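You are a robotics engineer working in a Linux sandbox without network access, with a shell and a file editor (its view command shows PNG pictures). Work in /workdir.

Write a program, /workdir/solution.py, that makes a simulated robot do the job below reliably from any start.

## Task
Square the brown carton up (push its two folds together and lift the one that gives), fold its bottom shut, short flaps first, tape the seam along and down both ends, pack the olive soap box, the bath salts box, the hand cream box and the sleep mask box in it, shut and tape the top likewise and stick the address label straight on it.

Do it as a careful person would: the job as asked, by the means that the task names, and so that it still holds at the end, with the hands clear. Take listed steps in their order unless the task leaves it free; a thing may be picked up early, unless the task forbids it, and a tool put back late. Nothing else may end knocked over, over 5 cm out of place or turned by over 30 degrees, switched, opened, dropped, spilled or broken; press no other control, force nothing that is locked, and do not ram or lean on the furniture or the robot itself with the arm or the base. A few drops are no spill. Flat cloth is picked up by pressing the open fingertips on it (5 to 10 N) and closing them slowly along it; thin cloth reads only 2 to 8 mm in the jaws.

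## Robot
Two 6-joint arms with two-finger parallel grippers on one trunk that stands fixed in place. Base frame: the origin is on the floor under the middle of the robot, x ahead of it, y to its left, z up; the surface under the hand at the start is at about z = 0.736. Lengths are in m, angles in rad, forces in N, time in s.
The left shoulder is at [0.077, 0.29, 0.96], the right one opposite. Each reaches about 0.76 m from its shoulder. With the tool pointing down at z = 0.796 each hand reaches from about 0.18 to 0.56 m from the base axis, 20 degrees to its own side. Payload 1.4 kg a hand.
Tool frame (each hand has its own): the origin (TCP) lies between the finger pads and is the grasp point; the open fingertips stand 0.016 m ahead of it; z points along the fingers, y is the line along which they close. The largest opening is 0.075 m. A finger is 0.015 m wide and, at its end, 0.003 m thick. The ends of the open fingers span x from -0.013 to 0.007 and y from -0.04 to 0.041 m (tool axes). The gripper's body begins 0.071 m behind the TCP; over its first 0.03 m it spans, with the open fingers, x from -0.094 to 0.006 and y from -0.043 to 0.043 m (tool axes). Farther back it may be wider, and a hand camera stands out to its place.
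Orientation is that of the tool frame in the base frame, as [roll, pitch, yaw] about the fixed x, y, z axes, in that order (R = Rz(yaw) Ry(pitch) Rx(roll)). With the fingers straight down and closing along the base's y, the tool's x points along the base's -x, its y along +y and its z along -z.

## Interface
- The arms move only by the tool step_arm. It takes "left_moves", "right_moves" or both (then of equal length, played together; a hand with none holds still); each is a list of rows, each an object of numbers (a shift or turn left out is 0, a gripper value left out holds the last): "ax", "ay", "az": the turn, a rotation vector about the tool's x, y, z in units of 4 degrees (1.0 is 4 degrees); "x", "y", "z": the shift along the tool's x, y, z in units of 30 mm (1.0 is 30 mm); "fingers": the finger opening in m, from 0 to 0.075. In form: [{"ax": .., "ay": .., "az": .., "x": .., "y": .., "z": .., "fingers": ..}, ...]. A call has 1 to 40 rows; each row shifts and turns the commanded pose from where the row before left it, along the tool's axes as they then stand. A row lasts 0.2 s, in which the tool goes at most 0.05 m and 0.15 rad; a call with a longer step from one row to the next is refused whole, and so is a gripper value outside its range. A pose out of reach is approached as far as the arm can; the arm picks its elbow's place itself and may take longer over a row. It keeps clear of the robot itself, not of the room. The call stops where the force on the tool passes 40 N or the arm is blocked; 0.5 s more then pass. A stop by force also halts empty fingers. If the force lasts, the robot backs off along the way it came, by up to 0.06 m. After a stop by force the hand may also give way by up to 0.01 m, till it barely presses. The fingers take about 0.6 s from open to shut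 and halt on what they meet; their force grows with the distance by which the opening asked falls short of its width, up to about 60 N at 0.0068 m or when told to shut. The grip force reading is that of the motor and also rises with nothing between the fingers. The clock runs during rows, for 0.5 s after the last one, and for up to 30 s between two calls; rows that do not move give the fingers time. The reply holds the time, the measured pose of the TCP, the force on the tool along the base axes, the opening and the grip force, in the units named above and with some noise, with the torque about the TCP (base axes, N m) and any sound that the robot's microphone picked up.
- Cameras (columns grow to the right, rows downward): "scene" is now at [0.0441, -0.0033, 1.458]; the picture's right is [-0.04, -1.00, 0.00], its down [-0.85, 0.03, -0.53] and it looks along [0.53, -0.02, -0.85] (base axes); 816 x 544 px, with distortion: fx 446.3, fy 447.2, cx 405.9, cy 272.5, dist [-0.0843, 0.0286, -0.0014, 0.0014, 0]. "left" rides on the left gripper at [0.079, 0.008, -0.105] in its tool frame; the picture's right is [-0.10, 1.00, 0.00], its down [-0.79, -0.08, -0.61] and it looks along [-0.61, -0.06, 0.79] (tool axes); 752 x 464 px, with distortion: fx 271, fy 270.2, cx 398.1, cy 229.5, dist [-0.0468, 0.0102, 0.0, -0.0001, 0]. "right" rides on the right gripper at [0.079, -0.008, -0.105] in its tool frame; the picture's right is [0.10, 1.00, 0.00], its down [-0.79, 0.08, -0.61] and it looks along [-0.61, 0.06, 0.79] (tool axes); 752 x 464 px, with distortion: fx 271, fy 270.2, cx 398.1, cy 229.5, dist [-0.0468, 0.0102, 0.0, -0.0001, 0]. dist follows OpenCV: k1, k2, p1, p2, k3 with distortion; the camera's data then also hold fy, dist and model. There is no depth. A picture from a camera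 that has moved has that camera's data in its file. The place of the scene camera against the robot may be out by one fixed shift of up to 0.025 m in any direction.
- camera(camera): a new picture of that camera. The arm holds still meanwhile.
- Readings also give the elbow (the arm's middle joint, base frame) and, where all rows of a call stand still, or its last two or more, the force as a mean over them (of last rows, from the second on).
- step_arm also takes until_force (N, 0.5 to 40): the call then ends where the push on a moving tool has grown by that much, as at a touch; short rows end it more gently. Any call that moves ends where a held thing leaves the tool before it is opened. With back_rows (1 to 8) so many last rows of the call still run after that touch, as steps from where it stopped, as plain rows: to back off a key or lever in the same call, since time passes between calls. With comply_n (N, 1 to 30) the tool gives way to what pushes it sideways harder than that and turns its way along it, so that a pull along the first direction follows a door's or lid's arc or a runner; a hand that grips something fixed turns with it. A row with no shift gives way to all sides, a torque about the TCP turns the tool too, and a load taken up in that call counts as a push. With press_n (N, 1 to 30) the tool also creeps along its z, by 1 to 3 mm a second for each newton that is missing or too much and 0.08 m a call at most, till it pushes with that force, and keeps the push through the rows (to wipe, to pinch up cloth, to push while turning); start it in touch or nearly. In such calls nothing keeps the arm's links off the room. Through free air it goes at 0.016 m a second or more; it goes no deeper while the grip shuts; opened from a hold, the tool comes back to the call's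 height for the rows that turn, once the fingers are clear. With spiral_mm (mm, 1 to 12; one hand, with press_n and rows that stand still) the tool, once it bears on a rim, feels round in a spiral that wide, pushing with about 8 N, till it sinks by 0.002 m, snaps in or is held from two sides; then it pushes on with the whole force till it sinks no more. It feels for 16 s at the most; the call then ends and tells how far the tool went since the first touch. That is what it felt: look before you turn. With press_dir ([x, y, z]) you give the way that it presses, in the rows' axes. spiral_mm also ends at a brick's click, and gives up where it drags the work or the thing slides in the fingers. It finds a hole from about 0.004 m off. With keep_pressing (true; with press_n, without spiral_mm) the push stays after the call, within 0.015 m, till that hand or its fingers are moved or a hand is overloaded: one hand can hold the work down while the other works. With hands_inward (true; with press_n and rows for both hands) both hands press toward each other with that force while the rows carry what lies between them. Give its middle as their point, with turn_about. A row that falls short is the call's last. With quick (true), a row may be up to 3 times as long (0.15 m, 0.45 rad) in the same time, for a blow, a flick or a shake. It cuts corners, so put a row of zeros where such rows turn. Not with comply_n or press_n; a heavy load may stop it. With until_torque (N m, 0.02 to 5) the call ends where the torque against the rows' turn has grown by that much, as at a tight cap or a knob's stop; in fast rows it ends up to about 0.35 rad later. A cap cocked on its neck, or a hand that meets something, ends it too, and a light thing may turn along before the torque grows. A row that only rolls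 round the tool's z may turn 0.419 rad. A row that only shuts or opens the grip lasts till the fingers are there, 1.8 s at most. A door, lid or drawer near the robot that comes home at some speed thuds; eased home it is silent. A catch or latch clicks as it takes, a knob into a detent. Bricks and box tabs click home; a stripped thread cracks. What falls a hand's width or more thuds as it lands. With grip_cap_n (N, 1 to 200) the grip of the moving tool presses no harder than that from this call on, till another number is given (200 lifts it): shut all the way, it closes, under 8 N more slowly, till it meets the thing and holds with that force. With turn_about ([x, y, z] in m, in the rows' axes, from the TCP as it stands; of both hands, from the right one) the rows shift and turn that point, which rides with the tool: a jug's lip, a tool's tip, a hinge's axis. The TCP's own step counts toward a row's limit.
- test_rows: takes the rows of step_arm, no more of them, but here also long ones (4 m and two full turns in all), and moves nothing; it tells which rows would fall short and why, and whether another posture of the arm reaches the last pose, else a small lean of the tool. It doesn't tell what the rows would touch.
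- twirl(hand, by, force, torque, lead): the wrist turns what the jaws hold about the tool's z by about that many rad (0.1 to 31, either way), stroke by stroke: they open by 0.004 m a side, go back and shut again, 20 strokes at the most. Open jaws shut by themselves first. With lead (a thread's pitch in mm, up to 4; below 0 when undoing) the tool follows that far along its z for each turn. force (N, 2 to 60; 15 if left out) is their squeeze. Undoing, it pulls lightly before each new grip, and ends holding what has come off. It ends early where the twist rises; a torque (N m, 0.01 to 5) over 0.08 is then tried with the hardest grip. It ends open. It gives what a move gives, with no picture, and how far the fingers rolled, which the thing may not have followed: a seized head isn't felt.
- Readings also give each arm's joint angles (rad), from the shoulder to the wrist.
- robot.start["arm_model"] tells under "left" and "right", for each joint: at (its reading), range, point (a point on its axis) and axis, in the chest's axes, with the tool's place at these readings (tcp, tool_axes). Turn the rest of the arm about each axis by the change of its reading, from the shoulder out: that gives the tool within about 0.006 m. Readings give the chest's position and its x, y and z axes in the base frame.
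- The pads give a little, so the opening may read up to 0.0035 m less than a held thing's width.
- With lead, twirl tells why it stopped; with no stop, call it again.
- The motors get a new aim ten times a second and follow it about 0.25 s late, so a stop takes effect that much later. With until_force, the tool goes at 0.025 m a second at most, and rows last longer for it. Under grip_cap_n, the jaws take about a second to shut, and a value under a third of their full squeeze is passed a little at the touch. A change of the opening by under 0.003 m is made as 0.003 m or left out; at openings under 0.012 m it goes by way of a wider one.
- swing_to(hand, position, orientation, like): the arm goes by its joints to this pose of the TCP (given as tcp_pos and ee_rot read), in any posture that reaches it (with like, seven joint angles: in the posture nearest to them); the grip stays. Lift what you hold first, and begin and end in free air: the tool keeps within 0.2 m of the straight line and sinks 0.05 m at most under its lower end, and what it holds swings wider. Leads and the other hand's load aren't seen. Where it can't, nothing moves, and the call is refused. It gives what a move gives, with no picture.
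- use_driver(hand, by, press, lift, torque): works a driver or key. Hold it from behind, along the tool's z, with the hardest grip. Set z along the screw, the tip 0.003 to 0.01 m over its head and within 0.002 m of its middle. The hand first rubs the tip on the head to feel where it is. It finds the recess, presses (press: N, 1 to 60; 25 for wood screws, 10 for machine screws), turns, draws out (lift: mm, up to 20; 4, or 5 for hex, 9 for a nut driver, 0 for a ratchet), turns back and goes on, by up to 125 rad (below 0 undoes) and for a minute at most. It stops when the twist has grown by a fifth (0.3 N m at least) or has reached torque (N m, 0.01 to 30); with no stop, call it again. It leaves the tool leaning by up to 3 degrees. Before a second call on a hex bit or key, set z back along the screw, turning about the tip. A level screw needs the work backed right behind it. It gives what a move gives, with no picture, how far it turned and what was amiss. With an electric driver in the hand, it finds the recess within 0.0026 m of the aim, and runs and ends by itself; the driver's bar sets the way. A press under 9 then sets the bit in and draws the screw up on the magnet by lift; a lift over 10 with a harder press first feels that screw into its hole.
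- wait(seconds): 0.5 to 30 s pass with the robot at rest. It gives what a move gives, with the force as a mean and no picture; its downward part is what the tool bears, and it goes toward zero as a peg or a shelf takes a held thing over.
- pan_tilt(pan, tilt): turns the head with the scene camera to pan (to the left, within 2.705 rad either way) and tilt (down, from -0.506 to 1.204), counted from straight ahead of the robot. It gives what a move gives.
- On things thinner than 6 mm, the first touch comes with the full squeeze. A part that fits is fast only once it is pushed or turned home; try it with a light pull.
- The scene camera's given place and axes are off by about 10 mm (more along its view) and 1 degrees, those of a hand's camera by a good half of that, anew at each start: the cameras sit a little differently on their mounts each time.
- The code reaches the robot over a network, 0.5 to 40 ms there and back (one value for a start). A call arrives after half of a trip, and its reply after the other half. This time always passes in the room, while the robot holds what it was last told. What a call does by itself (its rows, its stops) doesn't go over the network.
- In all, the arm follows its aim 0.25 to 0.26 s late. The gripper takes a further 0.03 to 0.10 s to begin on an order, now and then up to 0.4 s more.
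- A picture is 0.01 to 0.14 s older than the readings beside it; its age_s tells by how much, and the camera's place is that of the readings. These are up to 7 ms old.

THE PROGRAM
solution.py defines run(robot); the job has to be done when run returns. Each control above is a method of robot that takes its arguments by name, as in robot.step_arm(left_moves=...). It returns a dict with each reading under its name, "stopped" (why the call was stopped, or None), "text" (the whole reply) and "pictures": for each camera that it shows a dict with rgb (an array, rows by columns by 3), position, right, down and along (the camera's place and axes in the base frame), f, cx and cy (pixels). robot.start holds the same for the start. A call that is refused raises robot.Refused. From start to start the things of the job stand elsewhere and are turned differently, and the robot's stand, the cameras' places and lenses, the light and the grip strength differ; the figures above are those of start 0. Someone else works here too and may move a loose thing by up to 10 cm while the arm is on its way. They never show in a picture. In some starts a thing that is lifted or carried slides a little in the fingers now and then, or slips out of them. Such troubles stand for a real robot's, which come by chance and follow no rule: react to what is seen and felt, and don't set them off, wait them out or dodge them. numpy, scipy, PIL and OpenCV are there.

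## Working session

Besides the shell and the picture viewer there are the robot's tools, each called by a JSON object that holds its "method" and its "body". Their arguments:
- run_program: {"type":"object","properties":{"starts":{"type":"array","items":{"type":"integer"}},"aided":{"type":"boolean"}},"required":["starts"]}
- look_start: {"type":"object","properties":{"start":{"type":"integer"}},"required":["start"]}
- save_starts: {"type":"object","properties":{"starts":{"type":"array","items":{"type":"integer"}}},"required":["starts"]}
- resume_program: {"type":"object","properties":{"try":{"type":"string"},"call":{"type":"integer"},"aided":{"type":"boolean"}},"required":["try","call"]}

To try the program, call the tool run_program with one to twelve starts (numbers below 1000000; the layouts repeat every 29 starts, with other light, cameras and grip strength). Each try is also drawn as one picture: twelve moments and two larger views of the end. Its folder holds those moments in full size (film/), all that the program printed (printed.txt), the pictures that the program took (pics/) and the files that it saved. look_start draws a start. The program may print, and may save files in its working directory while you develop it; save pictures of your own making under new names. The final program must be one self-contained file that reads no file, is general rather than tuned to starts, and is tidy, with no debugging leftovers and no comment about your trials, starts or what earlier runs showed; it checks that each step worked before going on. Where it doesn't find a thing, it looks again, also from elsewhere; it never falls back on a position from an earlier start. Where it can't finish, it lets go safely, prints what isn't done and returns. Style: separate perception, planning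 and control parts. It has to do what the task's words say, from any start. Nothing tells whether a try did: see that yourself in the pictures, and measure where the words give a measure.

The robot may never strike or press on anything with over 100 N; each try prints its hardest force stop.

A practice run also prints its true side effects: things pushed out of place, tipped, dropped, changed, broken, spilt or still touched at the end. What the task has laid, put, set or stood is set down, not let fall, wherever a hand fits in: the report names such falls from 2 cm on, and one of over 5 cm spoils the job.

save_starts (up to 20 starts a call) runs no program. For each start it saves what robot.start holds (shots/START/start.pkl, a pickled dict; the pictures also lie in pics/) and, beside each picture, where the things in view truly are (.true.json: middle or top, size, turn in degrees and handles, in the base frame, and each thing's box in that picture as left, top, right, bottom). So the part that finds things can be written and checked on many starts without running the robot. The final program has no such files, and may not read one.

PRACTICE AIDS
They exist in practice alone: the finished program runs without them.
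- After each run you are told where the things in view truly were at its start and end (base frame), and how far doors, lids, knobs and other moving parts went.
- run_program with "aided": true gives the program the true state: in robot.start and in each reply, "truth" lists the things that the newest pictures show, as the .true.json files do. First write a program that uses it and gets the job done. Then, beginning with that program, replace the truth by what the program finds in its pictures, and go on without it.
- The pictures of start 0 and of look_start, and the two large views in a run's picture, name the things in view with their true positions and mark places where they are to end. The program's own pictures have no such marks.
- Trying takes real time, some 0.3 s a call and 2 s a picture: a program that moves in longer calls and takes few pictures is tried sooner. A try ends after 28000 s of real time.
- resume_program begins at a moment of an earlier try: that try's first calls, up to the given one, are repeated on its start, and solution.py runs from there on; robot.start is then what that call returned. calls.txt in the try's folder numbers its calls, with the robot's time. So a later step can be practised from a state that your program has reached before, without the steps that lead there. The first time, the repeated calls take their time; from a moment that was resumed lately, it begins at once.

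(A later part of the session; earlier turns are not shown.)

```bash
cd /workdir && wc src/*.py dev/*.py
```

```text
   325   1798  12471 src/00_base.py
   141    950   7064 src/05_things.py
   230   1340  12165 src/10_control.py
   162    984   8492 src/20_pictures.py
   139    953   7486 src/30_calib.py
   176   1216   9360 src/35_outlines.py
   167   1228   9733 src/40_carton.py
    78    420   3732 src/45_senses.py
   118    781   6432 src/50_plan.py
   186    995   8719 src/55_rehearse.py
   637   3509  29923 src/60_moves.py
    79    382   3707 src/70_perform.py
   317   1661  17004 src/80_job.py
    95    382   5567 dev/aid.py
     3     13    179 dev/build.py
    22     73   1475 dev/collect.py
    21     71   1079 dev/data.py
    85    378   5208 dev/dev.py
    42    149   2123 dev/dry.py
    24    115   1385 dev/feas.py
    82    197   4556 dev/flatfit.py
    34    107   2288 dev/ident.py
   149    548   7920 dev/lib.py
     8     33    378 dev/sub.py
    21     91   1686 dev/tk.py
    16     81   1199 dev/v.py
    22     70   1306 dev/view.py
    11     30    613 dev/vis.py
    16     44   1123 dev/wmap.py
  3406  18599 174373 total
```

```bash
cd /workdir && cat src/00_base.py src/05_things.py src/10_control.py
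```

```text
"""Make up a flat carton, pack four boxes in it, tape it and label it, with two arms.

The parts, in order: geometry and the robot's model, control, perception, planning, the job.
Poses are (position, rotation matrix) in the base frame; lengths are in m and angles in rad.
"""
import itertools
from collections import Counter, namedtuple
from contextlib import suppress
from functools import partial

import cv2
import numpy as np
from scipy import ndimage
from scipy.optimize import least_squares
from scipy.spatial import ConvexHull
from scipy.spatial.distance import cdist
from scipy.spatial.transform import Rotation

# ======================================================================================
# Geometry
# ======================================================================================

rad, deg, norm = np.radians, np.degrees, np.linalg.norm
X, Y, UP = np.eye(3)


def vec(*values):
    return np.array(values, float)


def unit(v):
    return np.asarray(v, float) / norm(v)


def level(v):
    """The horizontal direction of a vector."""
    return unit([v[0], v[1], 0.0])


def cross(a, b):
    return vec(a[1] * b[2] - a[2] * b[1], a[2] * b[0] - a[0] * b[2], a[0] * b[1] - a[1] * b[0])


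def heading(v):
    return np.arctan2(v[1], v[0])


def wrap(angle, period=2 * np.pi):
    return (angle + period / 2) % period - period / 2


def rot_x(a):
    c, s = np.cos(a), np.sin(a)
    return np.array([[1, 0, 0], [0, c, -s], [0, s, c]])


def rot_y(a):
    c, s = np.cos(a), np.sin(a)
    return np.array([[c, 0, s], [0, 1, 0], [-s, 0, c]])


def rot_z(a):
    c, s = np.cos(a), np.sin(a)
    return np.array([[c, -s, 0], [s, c, 0], [0, 0, 1]])


def turn(v):
    """The rotation matrix of a rotation vector."""
    return cv2.Rodrigues(np.asarray(v, float))[0]


def turn_of(R):
    """The rotation vector of a rotation matrix."""
    return Rotation.from_matrix(R).as_rotvec()


def compose(a, b):
    return a[0] + a[1] @ b[0], a[1] @ b[1]


def invert(a):
    return -a[1].T @ a[0], a[1].T


def place(pose, points):
    """Points given in a pose's frame, in the outer frame."""
    return pose[0] + np.asarray(points, float) @ pose[1].T


def local(pose, points):
    """Points given in the outer frame, in a pose's frame."""
    return (np.asarray(points, float) - pose[0]) @ pose[1]


def shifted(pose, by):
    return (pose[0] + by,) + pose[1:]


def above(pose, height):
    return pose[0] + height * UP, pose[1]


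def backed(pose, distance):
    """A tool pose drawn back along the fingers."""
    return pose[0] - distance * pose[1][:, 2], pose[1]


def swung(pose, pivot, rotation):
    """The pose turned about a point by a rotation vector."""
    Q = turn(rotation)
    return pivot + Q @ (pose[0] - pivot), Q @ pose[1]


def pushing(pose, force):
    """A pose in which the tool also pushes with a force."""
    return pose[0], pose[1], np.asarray(force, float)


def push_of(pose):
    return pose[2] if len(pose) > 2 else np.zeros(3)


def blend(a, b, t):
    return a[0] + (b[0] - a[0]) * t, a[1] @ turn(turn_of(a[1].T @ b[1]) * t), push_of(a) + (push_of(b) - push_of(a)) * t


def apart(a, b):
    """Distance and angle between two poses."""
    return norm(a[0] - b[0]), np.arccos(np.clip((np.sum(a[1] * b[1]) - 1) / 2, -1, 1))


def search(ease, start, spread, enough=0.012, rounds=40, tries=3):
    """Numbers near `start` for which ease(numbers) is as large as can be, up to `enough`; and that ease.

    An evolution strategy that learns its spread, begun anew and wider if it ends short."""
    start, spread = np.array(start, float), np.array(spread, float)
    count, rng = len(start), np.random.default_rng(0)
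    weights = unit(np.log(count + 4.5) - np.log(np.arange(1, count + 5))) ** 2

    def rated(z):
        value = ease(start + z * spread)
        return min(value, enough) - 0.001 * z @ z / count, value, z

    best = rated(np.zeros(count))
    for attempt in range(tries):
        middle, covariance = rng.normal(0, attempt / 2, count), np.eye(count) * (1 + attempt)
        for done in range(rounds):
            if best[1] >= enough and (done > 5 or not best[2].any()):
                break
            brood = sorted(map(rated, rng.multivariate_normal(middle, covariance, 2 * len(weights))), key=lambda r: -r[0])
            best = max(best, brood[0], key=lambda r: r[0])
            steps = np.array([z for _, _, z in brood[:len(weights)]]) - middle
            middle, covariance = middle + weights @ steps, 0.8 * covariance + 0.2 * (steps.T * weights) @ steps
        if best[1] > enough / 3:
            break
    return start + best[2] * spread, best[1]


# ======================================================================================
# The robot's model
# ======================================================================================

HANDS = ("left", "right")
SIDE = {"left": 1, "right": -1}
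OTHER = {"left": "right", "right": "left"}
DOWN = np.diag([-1.0, 1.0, -1.0])
OPEN = 0.075
TIP = vec(0.0, 0.0, 0.016)                    # end of the fingers, tool frame
JOINT_MIN = vec(-2.58, -1.535, 0.035, -1.535, 0.035, -2.059)
JOINT_MAX = vec(2.58, 2.059, 3.054, 1.535, 3.106, 2.059)
UPPER_ARM, FOREARM, WRIST_LINK = 0.264, vec(0.245, 0.0, 0.06), 0.074
WRIST_TO_TCP = vec(0.044, 0.0, 0.1663)
STIFFNESS = vec(80.0, 80.0, 80.0, 10.0, 10.0, 10.0)   # of the motors, N m per rad
FLEX = vec(1.2, 1.2, 1.2, 9.0, 8.0, 8.0) * 1e-3   # sag that the motors miss, rad per N m of the arm's weight
GIVE = 0.5 * FLEX                                 # the same for loads on the tool


# Balls (x, y, z, radius) that cover one finger, from its inner face outward, and the rest of the hand.
FINGER_BALLS = np.array([(0.001, 0.001, 0.012, 0.004), (-0.004, 0.003, 0.002, 0.005)]
                        + [(x, 0.006, -0.012, 0.0065) for x in (-0.002, -0.018)]
                        + [(x, 0.01, -0.03, 0.0105) for x in (-0.006, -0.023, -0.04)]
                        + [(x, 0.018, -0.057, 0.0165) for x in (-0.011, -0.042, -0.073)])
HAND_BALLS = np.array([(x, y, -0.086, 0.017) for x in (-0.079, -0.056, -0.032, -0.009) for y in (-0.029, 0.0, 0.029)]
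                      + [(x, 0.0, -0.123, 0.01) for x in (0.0, 0.02, 0.04, 0.06)] + [(0.089, 0.0, -0.121, 0.02)]
                      + [(-0.044, 0.0, z, 0.031) for z in (-0.115, -0.14, -0.166)])
FOREARM_BALLS = np.array([(x, 0.0, 0.06, 0.038) for x in (0.245, 0.205, 0.165)]
                         + [(0.125, 0.0, 0.053, 0.04), (0.085, 0.0, 0.046, 0.046), (0.04, 0.0, 0.04, 0.055), (0.0, 0.0, 0.0, 0.05)])


# What a hand holds, in its tool frame: balls that cover it, its weight and where that acts, and its working point.
# `source` is the pose in which the hand took it.
Load = namedtuple("Load", "balls weight centre point source", defaults=(np.zeros((0, 4)), 0.0, TIP, TIP, None))


def hand_balls(width):
    finger = FINGER_BALLS + (0.0, width / 2, 0.0, 0.0)
    return np.vstack([finger, finger * (1, -1, 1, 1), HAND_BALLS])


class Arm:
    """The links of one arm, with its shoulder shifted from the nominal place."""

    def __init__(self, hand, shift=(0.0, 0.0, 0.0)):
        self.side = SIDE[hand]
        self.shoulder = vec(0.06, 0.3 * self.side, 0.96) + shift

    def chain(self, q):
        """Tool pose, and a point and the axis of each joint."""
        s = self.side
        R1 = rot_z(-s * q[0])
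        p2 = self.shoulder + 0.02 * R1[:, 0]
        p3 = p2 + R1 @ vec(np.sin(q[1]), 0, np.cos(q[1])) * UPPER_ARM
        p4 = p3 + R1 @ rot_y(q[1] + q[2] - np.pi / 2) @ FOREARM
        R4 = R1 @ rot_y(q[1] + q[2] + q[3] - np.pi)
        p5 = p4 - WRIST_LINK * R4[:, 2]
        R5 = R4 @ rot_x(s * (q[4] - np.pi / 2))
        R = R5 @ rot_z(s * q[5]) @ DOWN
        points = np.array([self.shoulder, p2, p3, p4, p5, p5])
        axes = np.array([-s * UP, R1[:, 1], R1[:, 1], R1[:, 1], s * R4[:, 0], s * R5[:, 2]])
        return (p5 + R @ WRIST_TO_TCP, R), points, axes

    def forward(self, q):
        return self.chain(q)[0]

    def inverse(self, pose):
        """Joint angles for a tool pose, and by how far the arm is too short (it is stretched then)."""
        s = self.side
        w = pose[0] - pose[1] @ WRIST_TO_TCP - self.shoulder
        yaw = heading(w)
        R = rot_z(-yaw) @ pose[1]
        pitch = np.arctan2(R[0, 2], R[2, 2])
        r = np.hypot(w[0], w[1]) - 0.02 - WRIST_LINK * np.sin(pitch)
        z = w[2] - WRIST_LINK * np.cos(pitch)
        fore, d = norm(FOREARM), max(np.hypot(r, z), 1e-6)
        c = (d * d + UPPER_ARM ** 2 - fore ** 2) / (2 * d * UPPER_ARM)
        q2 = np.arctan2(r, z) - np.arccos(min(max(c, -1), 1))
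        q3 = np.arctan2(r - UPPER_ARM * np.sin(q2), z - UPPER_ARM * np.cos(q2)) + np.arctan2(FOREARM[2], FOREARM[0]) - q2
        M = rot_y(pitch - np.pi).T @ R @ DOWN
        q = vec(-s * yaw, q2, q3 % (2 * np.pi), wrap(pitch - q2 - q3),
                np.pi / 2 + s * np.arctan2(-M[1, 2], M[2, 2]), s * np.arctan2(-M[0, 1], M[0, 0]))
        return q, d - UPPER_ARM - fore

    def joints(self, pose):
        return self.inverse(pose)[0]

    def jacobian(self, q, at):
        """How a point of the tool moves with each joint, 3 by 6."""
        pose, points, axes = self.chain(q)
        return cross(axes.T, (place(pose, at) - points).T)

    def balls(self, q, width, load=Load()):
        """Centres and radii of balls that cover the load, the fingers, the hand and the arm, in that order."""
        pose, points, axes = self.chain(q)
        p2, p3, p4, p5 = points[1:5]
        hand, wrist = np.vstack([load.balls, hand_balls(width)]), self.side * axes[4]
        forearm = (p3, rot_z(-self.side * q[0]) @ rot_y(q[1] + q[2] - np.pi / 2))
        centres = [place(pose, hand[:, :3]), p5 + 0.055 * wrist, p5 + 0.025 * wrist, (p4 + p5) / 2 + 0.03 * wrist,
                   place(forearm, FOREARM_BALLS[:, :3]), p3 + np.outer((0.2, 0.4, 0.6, 0.8), p2 - p3)]
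        return np.vstack(centres), np.r_[hand[:, 3], 0.037, 0.033, 0.033, FOREARM_BALLS[:, 3], [0.042] * 4]

    def gravity_torques(self, q):
        (_, R), points, axes = self.chain(q)
        p2, p3, p4, p5 = points[1:5]
        centres = np.array([p2, (p2 + p3) / 2, (p3 + p4) / 2, 0.3 * p4 + 0.7 * p5, p5 + 0.03 * R[:, 2], p5 + 0.085 * R[:, 2]])
        weights = 9.81 * vec(0.0, 1.24, 0.85, 0.46, 0.35, 0.51)
        arms = np.cumsum((weights[:, None] * centres)[::-1], 0)[::-1] - np.cumsum(weights[::-1])[::-1, None] * points
        return arms[:, 0] * axes[:, 1] - arms[:, 1] * axes[:, 0]


NOMINAL = {hand: Arm(hand) for hand in HANDS}


class TrueArm(Arm):
    """An arm as it really is: its joints are off from their readings and give under its weight."""

    def __init__(self, hand, shift=(0.0, 0.0, 0.0), offset=(0.0,) * 6):
        super().__init__(hand, shift)
        self.offset = np.array(offset)

    def from_reading(self, q):
        return q + self.offset + FLEX * self.gravity_torques(q)

    def to_reading(self, q):
        return q - self.offset - FLEX * self.gravity_torques(q)

    def strain(self, q, load, force):
        """How far the commands must lie beyond these joint angles to carry a load and push with a force."""
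        torques = self.jacobian(q, load.point).T @ force
        if load.weight:
            torques += load.weight * self.jacobian(q, load.centre)[2]
        return torques * (1 / STIFFNESS + GIVE)

    def margins(self, q, short):
        """How far each joint is from its limits and the arm from being stretched, in rad; below 0 is beyond."""
        return np.append(np.minimum(q - self.offset - JOINT_MIN, JOINT_MAX - q + self.offset), -12.0 * (short + 0.002))

    def slack(self, pose):
        return self.margins(*self.inverse(pose)).min()


def tool(yaw=0.0, pitch=0.0, roll=0.0):
    """Tool rotation from degrees: pitch 0 points down and 90 level, toward the heading yaw."""
    return rot_z(rad(yaw)) @ rot_y(-rad(pitch)) @ DOWN @ rot_z(rad(roll))


def pointing(z, y):
    """The tool rotation with the fingers along z that closes as nearly along y as it can."""
    z = unit(z)
    x = unit(cross(y, z))
    return np.column_stack([x, cross(z, x), z])


def holding(point, R, at=TIP):
    """The tool pose with rotation R that brings its own point `at` to a point."""
    return np.asarray(point, float) - R @ at, R


class Unfinished(Exception):
    """A step cannot be done; the text says why."""


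def found(thing, name):
    if thing is None:
        raise Unfinished("the %s is not to be seen" % name)
    return thing


# ======================================================================================
# The things' models
# ======================================================================================

LONG, SHORT, BOARD = 0.22, 0.16, 0.004        # the carton's inner length and width, its board
FLAP = 0.081
LONG_HINGE, SHORT_HINGE = 0.0505, 0.0465      # from the middle of the walls to the flaps' creases
INSET = 0.003                                 # of a flap's side from its wall's corner
NEAR, RIGHT, FAR, LEFT = range(4)             # the walls of the standing carton
ENDS, SIDES = (LEFT, RIGHT), (NEAR, FAR)
END_WALL, SIDE_WALL = dict(zip(HANDS, ENDS)), dict(zip(HANDS, SIDES))
UPPER, LOWER = range(2)
SQUARE = np.pi / 2
FLAT_HALF = vec((LONG + SHORT) / 2, LONG_HINGE + FLAP, 0.007)
END, TOP = LONG / 2 + BOARD, LONG_HINGE + BOARD / 2   # the outer faces of the shut carton, from its middle


class Carton:
    """Four hinged walls round the z axis, the long ones along x, with a flap at either end of each.

    `angle` is that of the near left corner. A flap is at 0 in line with its wall and at SQUARE when shut."""

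    def __init__(self, pose, angle=SQUARE, flaps=None):
        self.pose, self.angle, self._walls, self._panels = pose, angle, {}, None
        self.flaps = np.zeros((2, 4)) if flaps is None else np.array(flaps, float)

    def wall(self, wall):
        """A wall's frame: in the middle of its board, x along it, y inward and z along the carton's axis."""
        if wall not in self._walls:
            slant = vec(np.cos(self.angle), np.sin(self.angle), 0.0)
            middle = (-SHORT * slant, LONG * X, SHORT * slant, -LONG * X)[wall] / 2
            R = rot_z(np.pi * (wall // 2) + self.angle * (wall % 2))
            self._walls[wall] = compose(self.pose, (middle - BOARD / 2 * R[:, 1], R))
        return self._walls[wall]

    def flap(self, wall, end=UPPER, angle=None):
        """A flap's frame: in the middle of its crease, x along that, y inward and z to its free edge."""
        angle = self.flaps[end, wall] if angle is None else angle
        R = rot_y(np.pi * end)
        return compose(self.wall(wall), ((LONG_HINGE, SHORT_HINGE)[wall % 2] * R[:, 2], R @ rot_x(-angle)))

    def panels(self, but=()):
        """The walls, the upper flaps and the lower flaps, as boxes: pose and half sizes. `but` leaves out upper flaps."""
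        if not self._panels:
            halves = [vec((LONG, SHORT)[wall % 2] / 2, BOARD / 2, (LONG_HINGE, SHORT_HINGE)[wall % 2]) for wall in range(4)]
< truncated lines 373-411 >
..., angle):
    """The carton opened by an angle from flat, still on the same long wall."""
    return Carton(compose(flat, (vec(np.cos(angle) - 1, 0.0, np.sin(angle)) * SHORT / 2 + BOARD * UP, rot_x(SQUARE))), angle)


def flat_of(carton):
    """The pose that the lying carton has when it is flat."""
    R = rot_z(heading(carton.pose[1][:, 0]))
    return carton.wall(NEAR)[0] + R @ (SHORT / 2, 0.0, -BOARD / 2), R


def ways_to_rest(carton, height):
    """How else the carton may have come to rest at its place."""
    spot = carton.footing(height)
    standing = Carton(above(spot, LONG_HINGE + FLAP))
    if not (carton.shut(UPPER) or carton.shut(LOWER)):
        return [lying(spot, rad(angle)) for angle in (2, 26, 60)] + [Carton(standing.pose, rad(angle)) for angle in (55, 82)]
    standing = standing.folded(range(4), 90)
    return [standing, standing.at(compose(spot, ((SHORT / 2 + BOARD) * UP, rot_x(-SQUARE)))), standing.inverted().at(above(spot, TOP))]


CORNERS = np.array(list(itertools.product((-1.0, 1.0), repeat=3)))
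GOODS = ("olive soap box", "bath salts box", "hand cream box", "sleep mask box")
LABEL_HALF = vec(0.057, 0.038, 0.0)           # x along the label, from its free end to its feeder
FEEDER = (vec(0.026, 0.0, -0.0375), np.eye(3)), vec(0.059, 0.06, 0.0375)


def corners(box):
    return place(box[0], CORNERS * box[1])


def stacked(boxes):
    return tuple(np.array(part) for part in zip(*[(pose[0], pose[1], half) for pose, half in boxes]))


def within_frame(pose, boxes):
    """Boxes given in a pose's frame, in the outer frame."""
    return [(compose(pose, own), half) for own, half in boxes]


def drum(x, y, radius, *heights):
    angles = np.linspace(0, 2 * np.pi, 16, endpoint=False)
    return np.array([(x + radius * np.cos(a), y + radius * np.sin(a), z) for z in heights for a in angles])


# The tape gun: x from its handle to its roller, z along the roll's axis and up when it lies on its plate.
GUN_HEIGHT, GUN_WEIGHT = 0.029, 4.3
ROLL, ROLLER, GUN_CENTRE = vec(0.04, 0.01, 0.0), vec(0.141, -0.05, 0.0), vec(0.026, 0.0, -0.01)
HANDLE = (vec(-0.09, -0.018, 0.0), np.eye(3)), vec(0.063, 0.011, 0.015)
GUN_BOXES = [HANDLE, ((ROLL, np.eye(3)), vec(0.048, 0.048, 0.029)), ((vec(0.115, -0.035, 0.0), rot_z(-0.5)), vec(0.042, 0.018, 0.029))]
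GUN_ROOM = (vec(0.0, -0.02, 0.0), np.eye(3)), vec(0.16, 0.085, GUN_HEIGHT)
GUN_BALLS = np.array([(x, -0.018, 0.0, 0.018) for x in (-0.14, -0.115, -0.09, -0.04)]
                     + [(0.04 + 0.028 * np.cos(a), 0.01 + 0.028 * np.sin(a), 0.0, 0.029) for a in np.arange(6) * np.pi / 3]
                     + [(x, y, z, 0.015) for x, y in ((0.141, -0.05), (0.11, -0.033)) for z in (-0.014, 0.014)])
GUN_FEET = drum(0.03, 0.0, 0.05, 0.0)[::4]
GUN_PARTS = [corners(HANDLE), drum(0.04, 0.01, 0.0527, -0.024, 0.024), drum(0.04, 0.01, 0.036, 0.024)]


# ======================================================================================
# Control: moving the arms and taking pictures
# ======================================================================================

class View:
    """A picture with its camera."""

    def __init__(self, name, picture, q, give, widths):
        self.name, self.q, self.give, self.widths, self.rgb = name, q, give, widths, picture["rgb"]
        self.told = (np.array(picture["position"], float),
                     Rotation.from_matrix(np.column_stack([picture[k] for k in ("right", "down", "along")])).as_matrix())
        self.pose, self.hands, self.balls = self.told, {}, {}
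        self.focal = vec(picture["f"], picture.get("fy", picture["f"]))
        self.centre = vec(picture["cx"], picture["cy"])
        self.dist = np.array(picture.get("dist", np.zeros(5)), float)

    def _distortion(self, x, y):
        k1, k2, p1, p2, k3 = self.dist
        r = np.minimum(x * x + y * y, 4.0)
        return 1 + r * (k1 + r * (k2 + r * k3)), 2 * p1 * x * y + p2 * (r + 2 * x * x), p1 * (r + 2 * y * y) + 2 * p2 * x * y

    def project(self, points, pose=None):
        P = local(pose or self.pose, points)
        depth = np.maximum(P[..., 2], 1e-3)
        x, y = P[..., 0] / depth, P[..., 1] / depth
        gain, dx, dy = self._distortion(x, y)
        return np.stack([x * gain + dx, y * gain + dy], -1) * self.focal + self.centre

    def rays(self, pixels):
        xd, yd = np.moveaxis((np.asarray(pixels, float) - self.centre) / self.focal, -1, 0)
        x, y = xd, yd
        for _ in range(10):
            gain, dx, dy = self._distortion(x, y)
            x, y = (xd - dx) / gain, (yd - dy) / gain
        return np.stack([x, y, np.ones_like(x)], -1) @ self.pose[1].T

    def at_height(self, pixels, z):
        rays = self.rays(pixels)
        return self.pose[0] + rays * (z - self.pose[0][2]) / rays[..., 2:]


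class Rig:
    """The robot, moved in true poses: makes up for the readings' errors, friction, loads and pushes."""

    ROW_SHIFT, ROW_TURN = 0.044, 0.135

    def __init__(self, robot):
        self.robot, self.reading = robot, robot.start
        self.arm = {hand: TrueArm(hand) for hand in HANDS}
        self.mount = {name: np.zeros(6) for name in HANDS + ("scene",)}
        self.home = {hand: self.read_joints(hand) for hand in HANDS}
        self.sent = {hand: self.read_pose(hand) for hand in HANDS}
        self.aim = {hand: self.pose(hand) for hand in HANDS}
        self.lead = {hand: np.zeros(6) for hand in HANDS}
        self.trim = {hand: np.zeros(6) for hand in HANDS}
        self.load = {hand: Load() for hand in HANDS}

    def call(self, name, **arguments):
        reply = getattr(self.robot, name)(**arguments)
        if "left_tcp_pos" in reply:
            self.reading = reply
        return reply

    def read_pose(self, hand):
        return (np.array(self.reading[hand + "_tcp_pos"]),
                Rotation.from_euler("xyz", self.reading[hand + "_ee_rot"]).as_matrix())

    def read_joints(self, hand):
        coarse = np.array(self.reading[hand + "_joint angles"])[[0, 1, 3, 4, 5, 6]]
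        fine = NOMINAL[hand].joints(self.read_pose(hand))
        return fine if np.abs(fine - coarse).max() < 0.02 else coarse

    def torques(self, hand):
        """What loads the motors, from how far they are off their commands."""
        return STIFFNESS * np.clip(self.read_joints(hand) - NOMINAL[hand].joints(self.sent[hand]), -0.4, 0.4)

    def joints(self, hand):
        return self.arm[hand].from_reading(self.read_joints(hand)) + GIVE * self.torques(hand)

    def pose(self, hand):
        return self.arm[hand].forward(self.joints(hand))

    def width(self, hand):
        return self.reading[hand + "_grip_width"]

    def where(self, hand):
        """The place of the hand's working point."""
        return place(self.pose(hand), self.load[hand].point)

    def lag(self, hand):
        """Where the working point is, less where it was aimed."""
        return self.where(hand) - place(self.aim[hand], self.load[hand].point)

    def push(self, hand):
        """The force that the working point exerts, from the motors' loads."""
        arm, q, load = self.arm[hand], self.joints(hand), self.load[hand]
        torques = -self.torques(hand) - STIFFNESS * self.lead[hand] - load.weight * arm.jacobian(q, load.centre)[2]
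        trust = 1 / vec(0.4, 0.6, 0.5, 0.07, 0.07, 0.07)
        return np.linalg.lstsq(arm.jacobian(q, load.point).T * trust[:, None], torques * trust, rcond=None)[0]

    def look(self, name="scene"):
        picture = self.call("camera", camera=name)["pictures"][name]
        view = View(name, picture, {hand: self.read_joints(hand) for hand in HANDS},
                    {hand: GIVE * self.torques(hand) for hand in HANDS}, {hand: self.width(hand) for hand in HANDS})
        self.correct(view)
        return view

    def correct(self, view, hands=HANDS):
        """Give a view the true poses of its camera and of the hands."""
        for hand in hands:
            q = self.arm[hand].from_reading(view.q[hand]) + view.give[hand]
            view.hands[hand] = self.arm[hand].forward(q)
            if hands is HANDS:
                view.balls[hand] = self.arm[hand].balls(q, view.widths[hand])
        mount = self.mount[view.name]
        view.pose = compose(view.told, (mount[:3], turn(mount[3:])))
        if view.name != "scene":
            view.pose = compose(view.hands[view.name], compose(invert(NOMINAL[view.name].forward(view.q[view.name])), view.pose))

    def turn_head(self, pan, tilt):
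        self.call("pan_tilt", pan=float(pan), tilt=float(tilt))

    def wait(self, seconds):
        self.call("wait", seconds=float(seconds))

    def _commands(self, hand, poses):
        """What to command for these true poses, with the lead that overcomes each joint's friction."""
        arm = self.arm[hand]
        before, lead, commands, leads = arm.joints(self.aim[hand]), self.lead[hand], [], []
        for pose in poses:
            q = arm.joints(pose)
            friction = vec(0.005, 0.006, 0.009, 0.009, 0.007, 0.006)
            friction[1] += 0.0011 * abs(arm.gravity_torques(q)[1])
            lead = np.clip(lead + 3.0 * (q - before), -friction, friction)
            wanted = arm.to_reading(q) + lead + self.trim[hand] + arm.strain(q, self.load[hand], push_of(pose))
            wanted[2] = max(wanted[2], 0.3)
            commands.append(NOMINAL[hand].forward(np.clip(wanted, JOINT_MIN + 0.003, JOINT_MAX - 0.003)))
            leads.append(lead)
            before = q
        return commands, leads

    def anchor(self, hand):
        """Make the robot's commanded pose known again, where the hand now is."""
        self.aim[hand], self.lead[hand], self.trim[hand] = self.pose(hand), np.zeros(6), np.zeros(6)
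        command = self._commands(hand, [self.aim[hand]])[0][0]
        try:
            self.call("swing_to", hand=hand, position=command[0].tolist(), like=self.reading[hand + "_joint angles"],
                      orientation=Rotation.from_matrix(command[1]).as_euler("xyz").tolist())
            self.sent[hand] = command
        except self.robot.Refused:
            self.sent[hand] = self.read_pose(hand)

    def follow(self, paths, fingers=None, hold=0, **options):
        """Play a pose per row for each hand named."""
        count = max(len(path) for path in paths.values()) + hold
        paths = {hand: list(path) + [path[-1]] * (count - len(path)) for hand, path in paths.items()}
        plans = {hand: self._commands(hand, path) for hand, path in paths.items()}
        steps = []
        for i in range(count):
            ends = {hand: (plan[0][i - 1] if i else self.sent[hand], plan[0][i]) for hand, plan in plans.items()}
            parts = int(max(np.max(np.divide(apart(*pair), (0.049, 0.147))) for pair in ends.values())) + 1
            steps += [(i, {hand: blend(*pair, (k + 1) / parts) for hand, pair in ends.items()}) for k in range(parts)]
        for first in range(0, len(steps), 40):
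            moves = {hand + "_moves": [] for hand in paths}
            for i, step in steps[first:first + 40]:
                for hand, command in step.items():
                    shift, R = compose(invert(self.sent[hand]), command)
                    row = dict(zip(("x", "y", "z", "ax", "ay", "az"), np.r_[shift / 0.03, deg(turn_of(R)) / 4].tolist()))
                    if fingers and hand in fingers:
                        row["fingers"] = float(np.clip(fingers[hand], 0.0, OPEN))
                    moves[hand + "_moves"].append(row)
                    self.sent[hand], self.aim[hand], self.lead[hand] = command, paths[hand][i], plans[hand][1][i]
            reply = self.call("step_arm", **moves, **options)
            if reply["stopped"] or "out of reach" in reply["text"]:
                for hand in paths:
                    self.sent[hand] = self.read_pose(hand)
                    self.anchor(hand)
                raise Unfinished("an arm was stopped: %s" % (reply["stopped"] or "out of reach"))

    def move(self, step=0.03, fingers=None, hold=0, **ways):
        """Move each hand named in straight lines through its poses, the hands in step with each other."""
        ways = {hand: way if isinstance(way, list) else [way] for hand, way in ways.items()}
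        legs = max(len(way) for way in ways.values())
        ways = {hand: [self.aim[hand]] + way + [way[-1]] * (legs - len(way)) for hand, way in ways.items()}
        limit = (min(step, self.ROW_SHIFT), min(5 * step, self.ROW_TURN))
        paths = {hand: [] for hand in ways}
        for i in range(legs):
            rows = 1 + int(max(max(*np.divide(apart(way[i], way[i + 1]), limit), norm(push_of(way[i]) - push_of(way[i + 1])) / 3)
                               for way in ways.values()))
            for hand, way in ways.items():
                paths[hand] += [blend(way[i], way[i + 1], (k + 1) / rows) for k in range(rows)]
        self.follow(paths, fingers, hold)

    def sweep(self, step=0.04, fingers=None, **ways):
        """Move each hand named evenly in its joints through these joint angles: for long ways through free air."""
        limit = (min(step, self.ROW_SHIFT), min(5 * step, self.ROW_TURN))
        paths = {}
        for hand, way in ways.items():
            arm, path = self.arm[hand], [self.aim[hand]]
            for a, b in zip([arm.joints(self.aim[hand])] + way, way):
                dense = [arm.forward(a + (b - a) * t) for t in np.linspace(0, 1, 2 + int(np.abs(b - a).max() / 0.015))]
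                for pose, following in zip(dense[1:], dense[2:]):
                    if np.max(np.divide(apart(path[-1], following), limit)) > 1:
                        path.append(pose)
                path += [dense[-1]] * 2
            paths[hand] = path[1:-1]
        self.follow(paths, fingers)

    def grip(self, most=200, **openings):
        """Set the fingers' openings; they squeeze with no more than `most` N."""
        self.follow({hand: [self.aim[hand]] * (4 if most > 60 else 7) for hand in openings}, openings, grip_cap_n=most)

    def steer(self, hand):
        """In touch: trim the commands toward the aim, across the way that the hand pushes."""
        aim, push = self.aim[hand], push_of(self.aim[hand])
        wanted = shifted(aim, push * (self.lag(hand) @ push) / max(push @ push, 1e-9))
        self.trim[hand] = np.clip(self.trim[hand] + 0.7 * (self.arm[hand].joints(wanted) - self.joints(hand)), -0.25, 0.25)

    def settle(self, *hands, rounds=2, within=0.0015):
        """In free air: trim the commands until the hands are where they are aimed."""
        for _ in range(rounds):
            off = [hand for hand in hands if norm(self.lag(hand)) > within or apart(self.pose(hand), self.aim[hand])[1] > 0.012]
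            if not off:
                return
            for hand in off:
                error = self.arm[hand].joints(self.aim[hand]) - self.joints(hand)
                self.trim[hand], self.lead[hand] = np.clip(self.trim[hand] + error, -0.25, 0.25), self.lead[hand] + 3 * error
            self.follow({hand: [self.aim[hand]] for hand in off})
```

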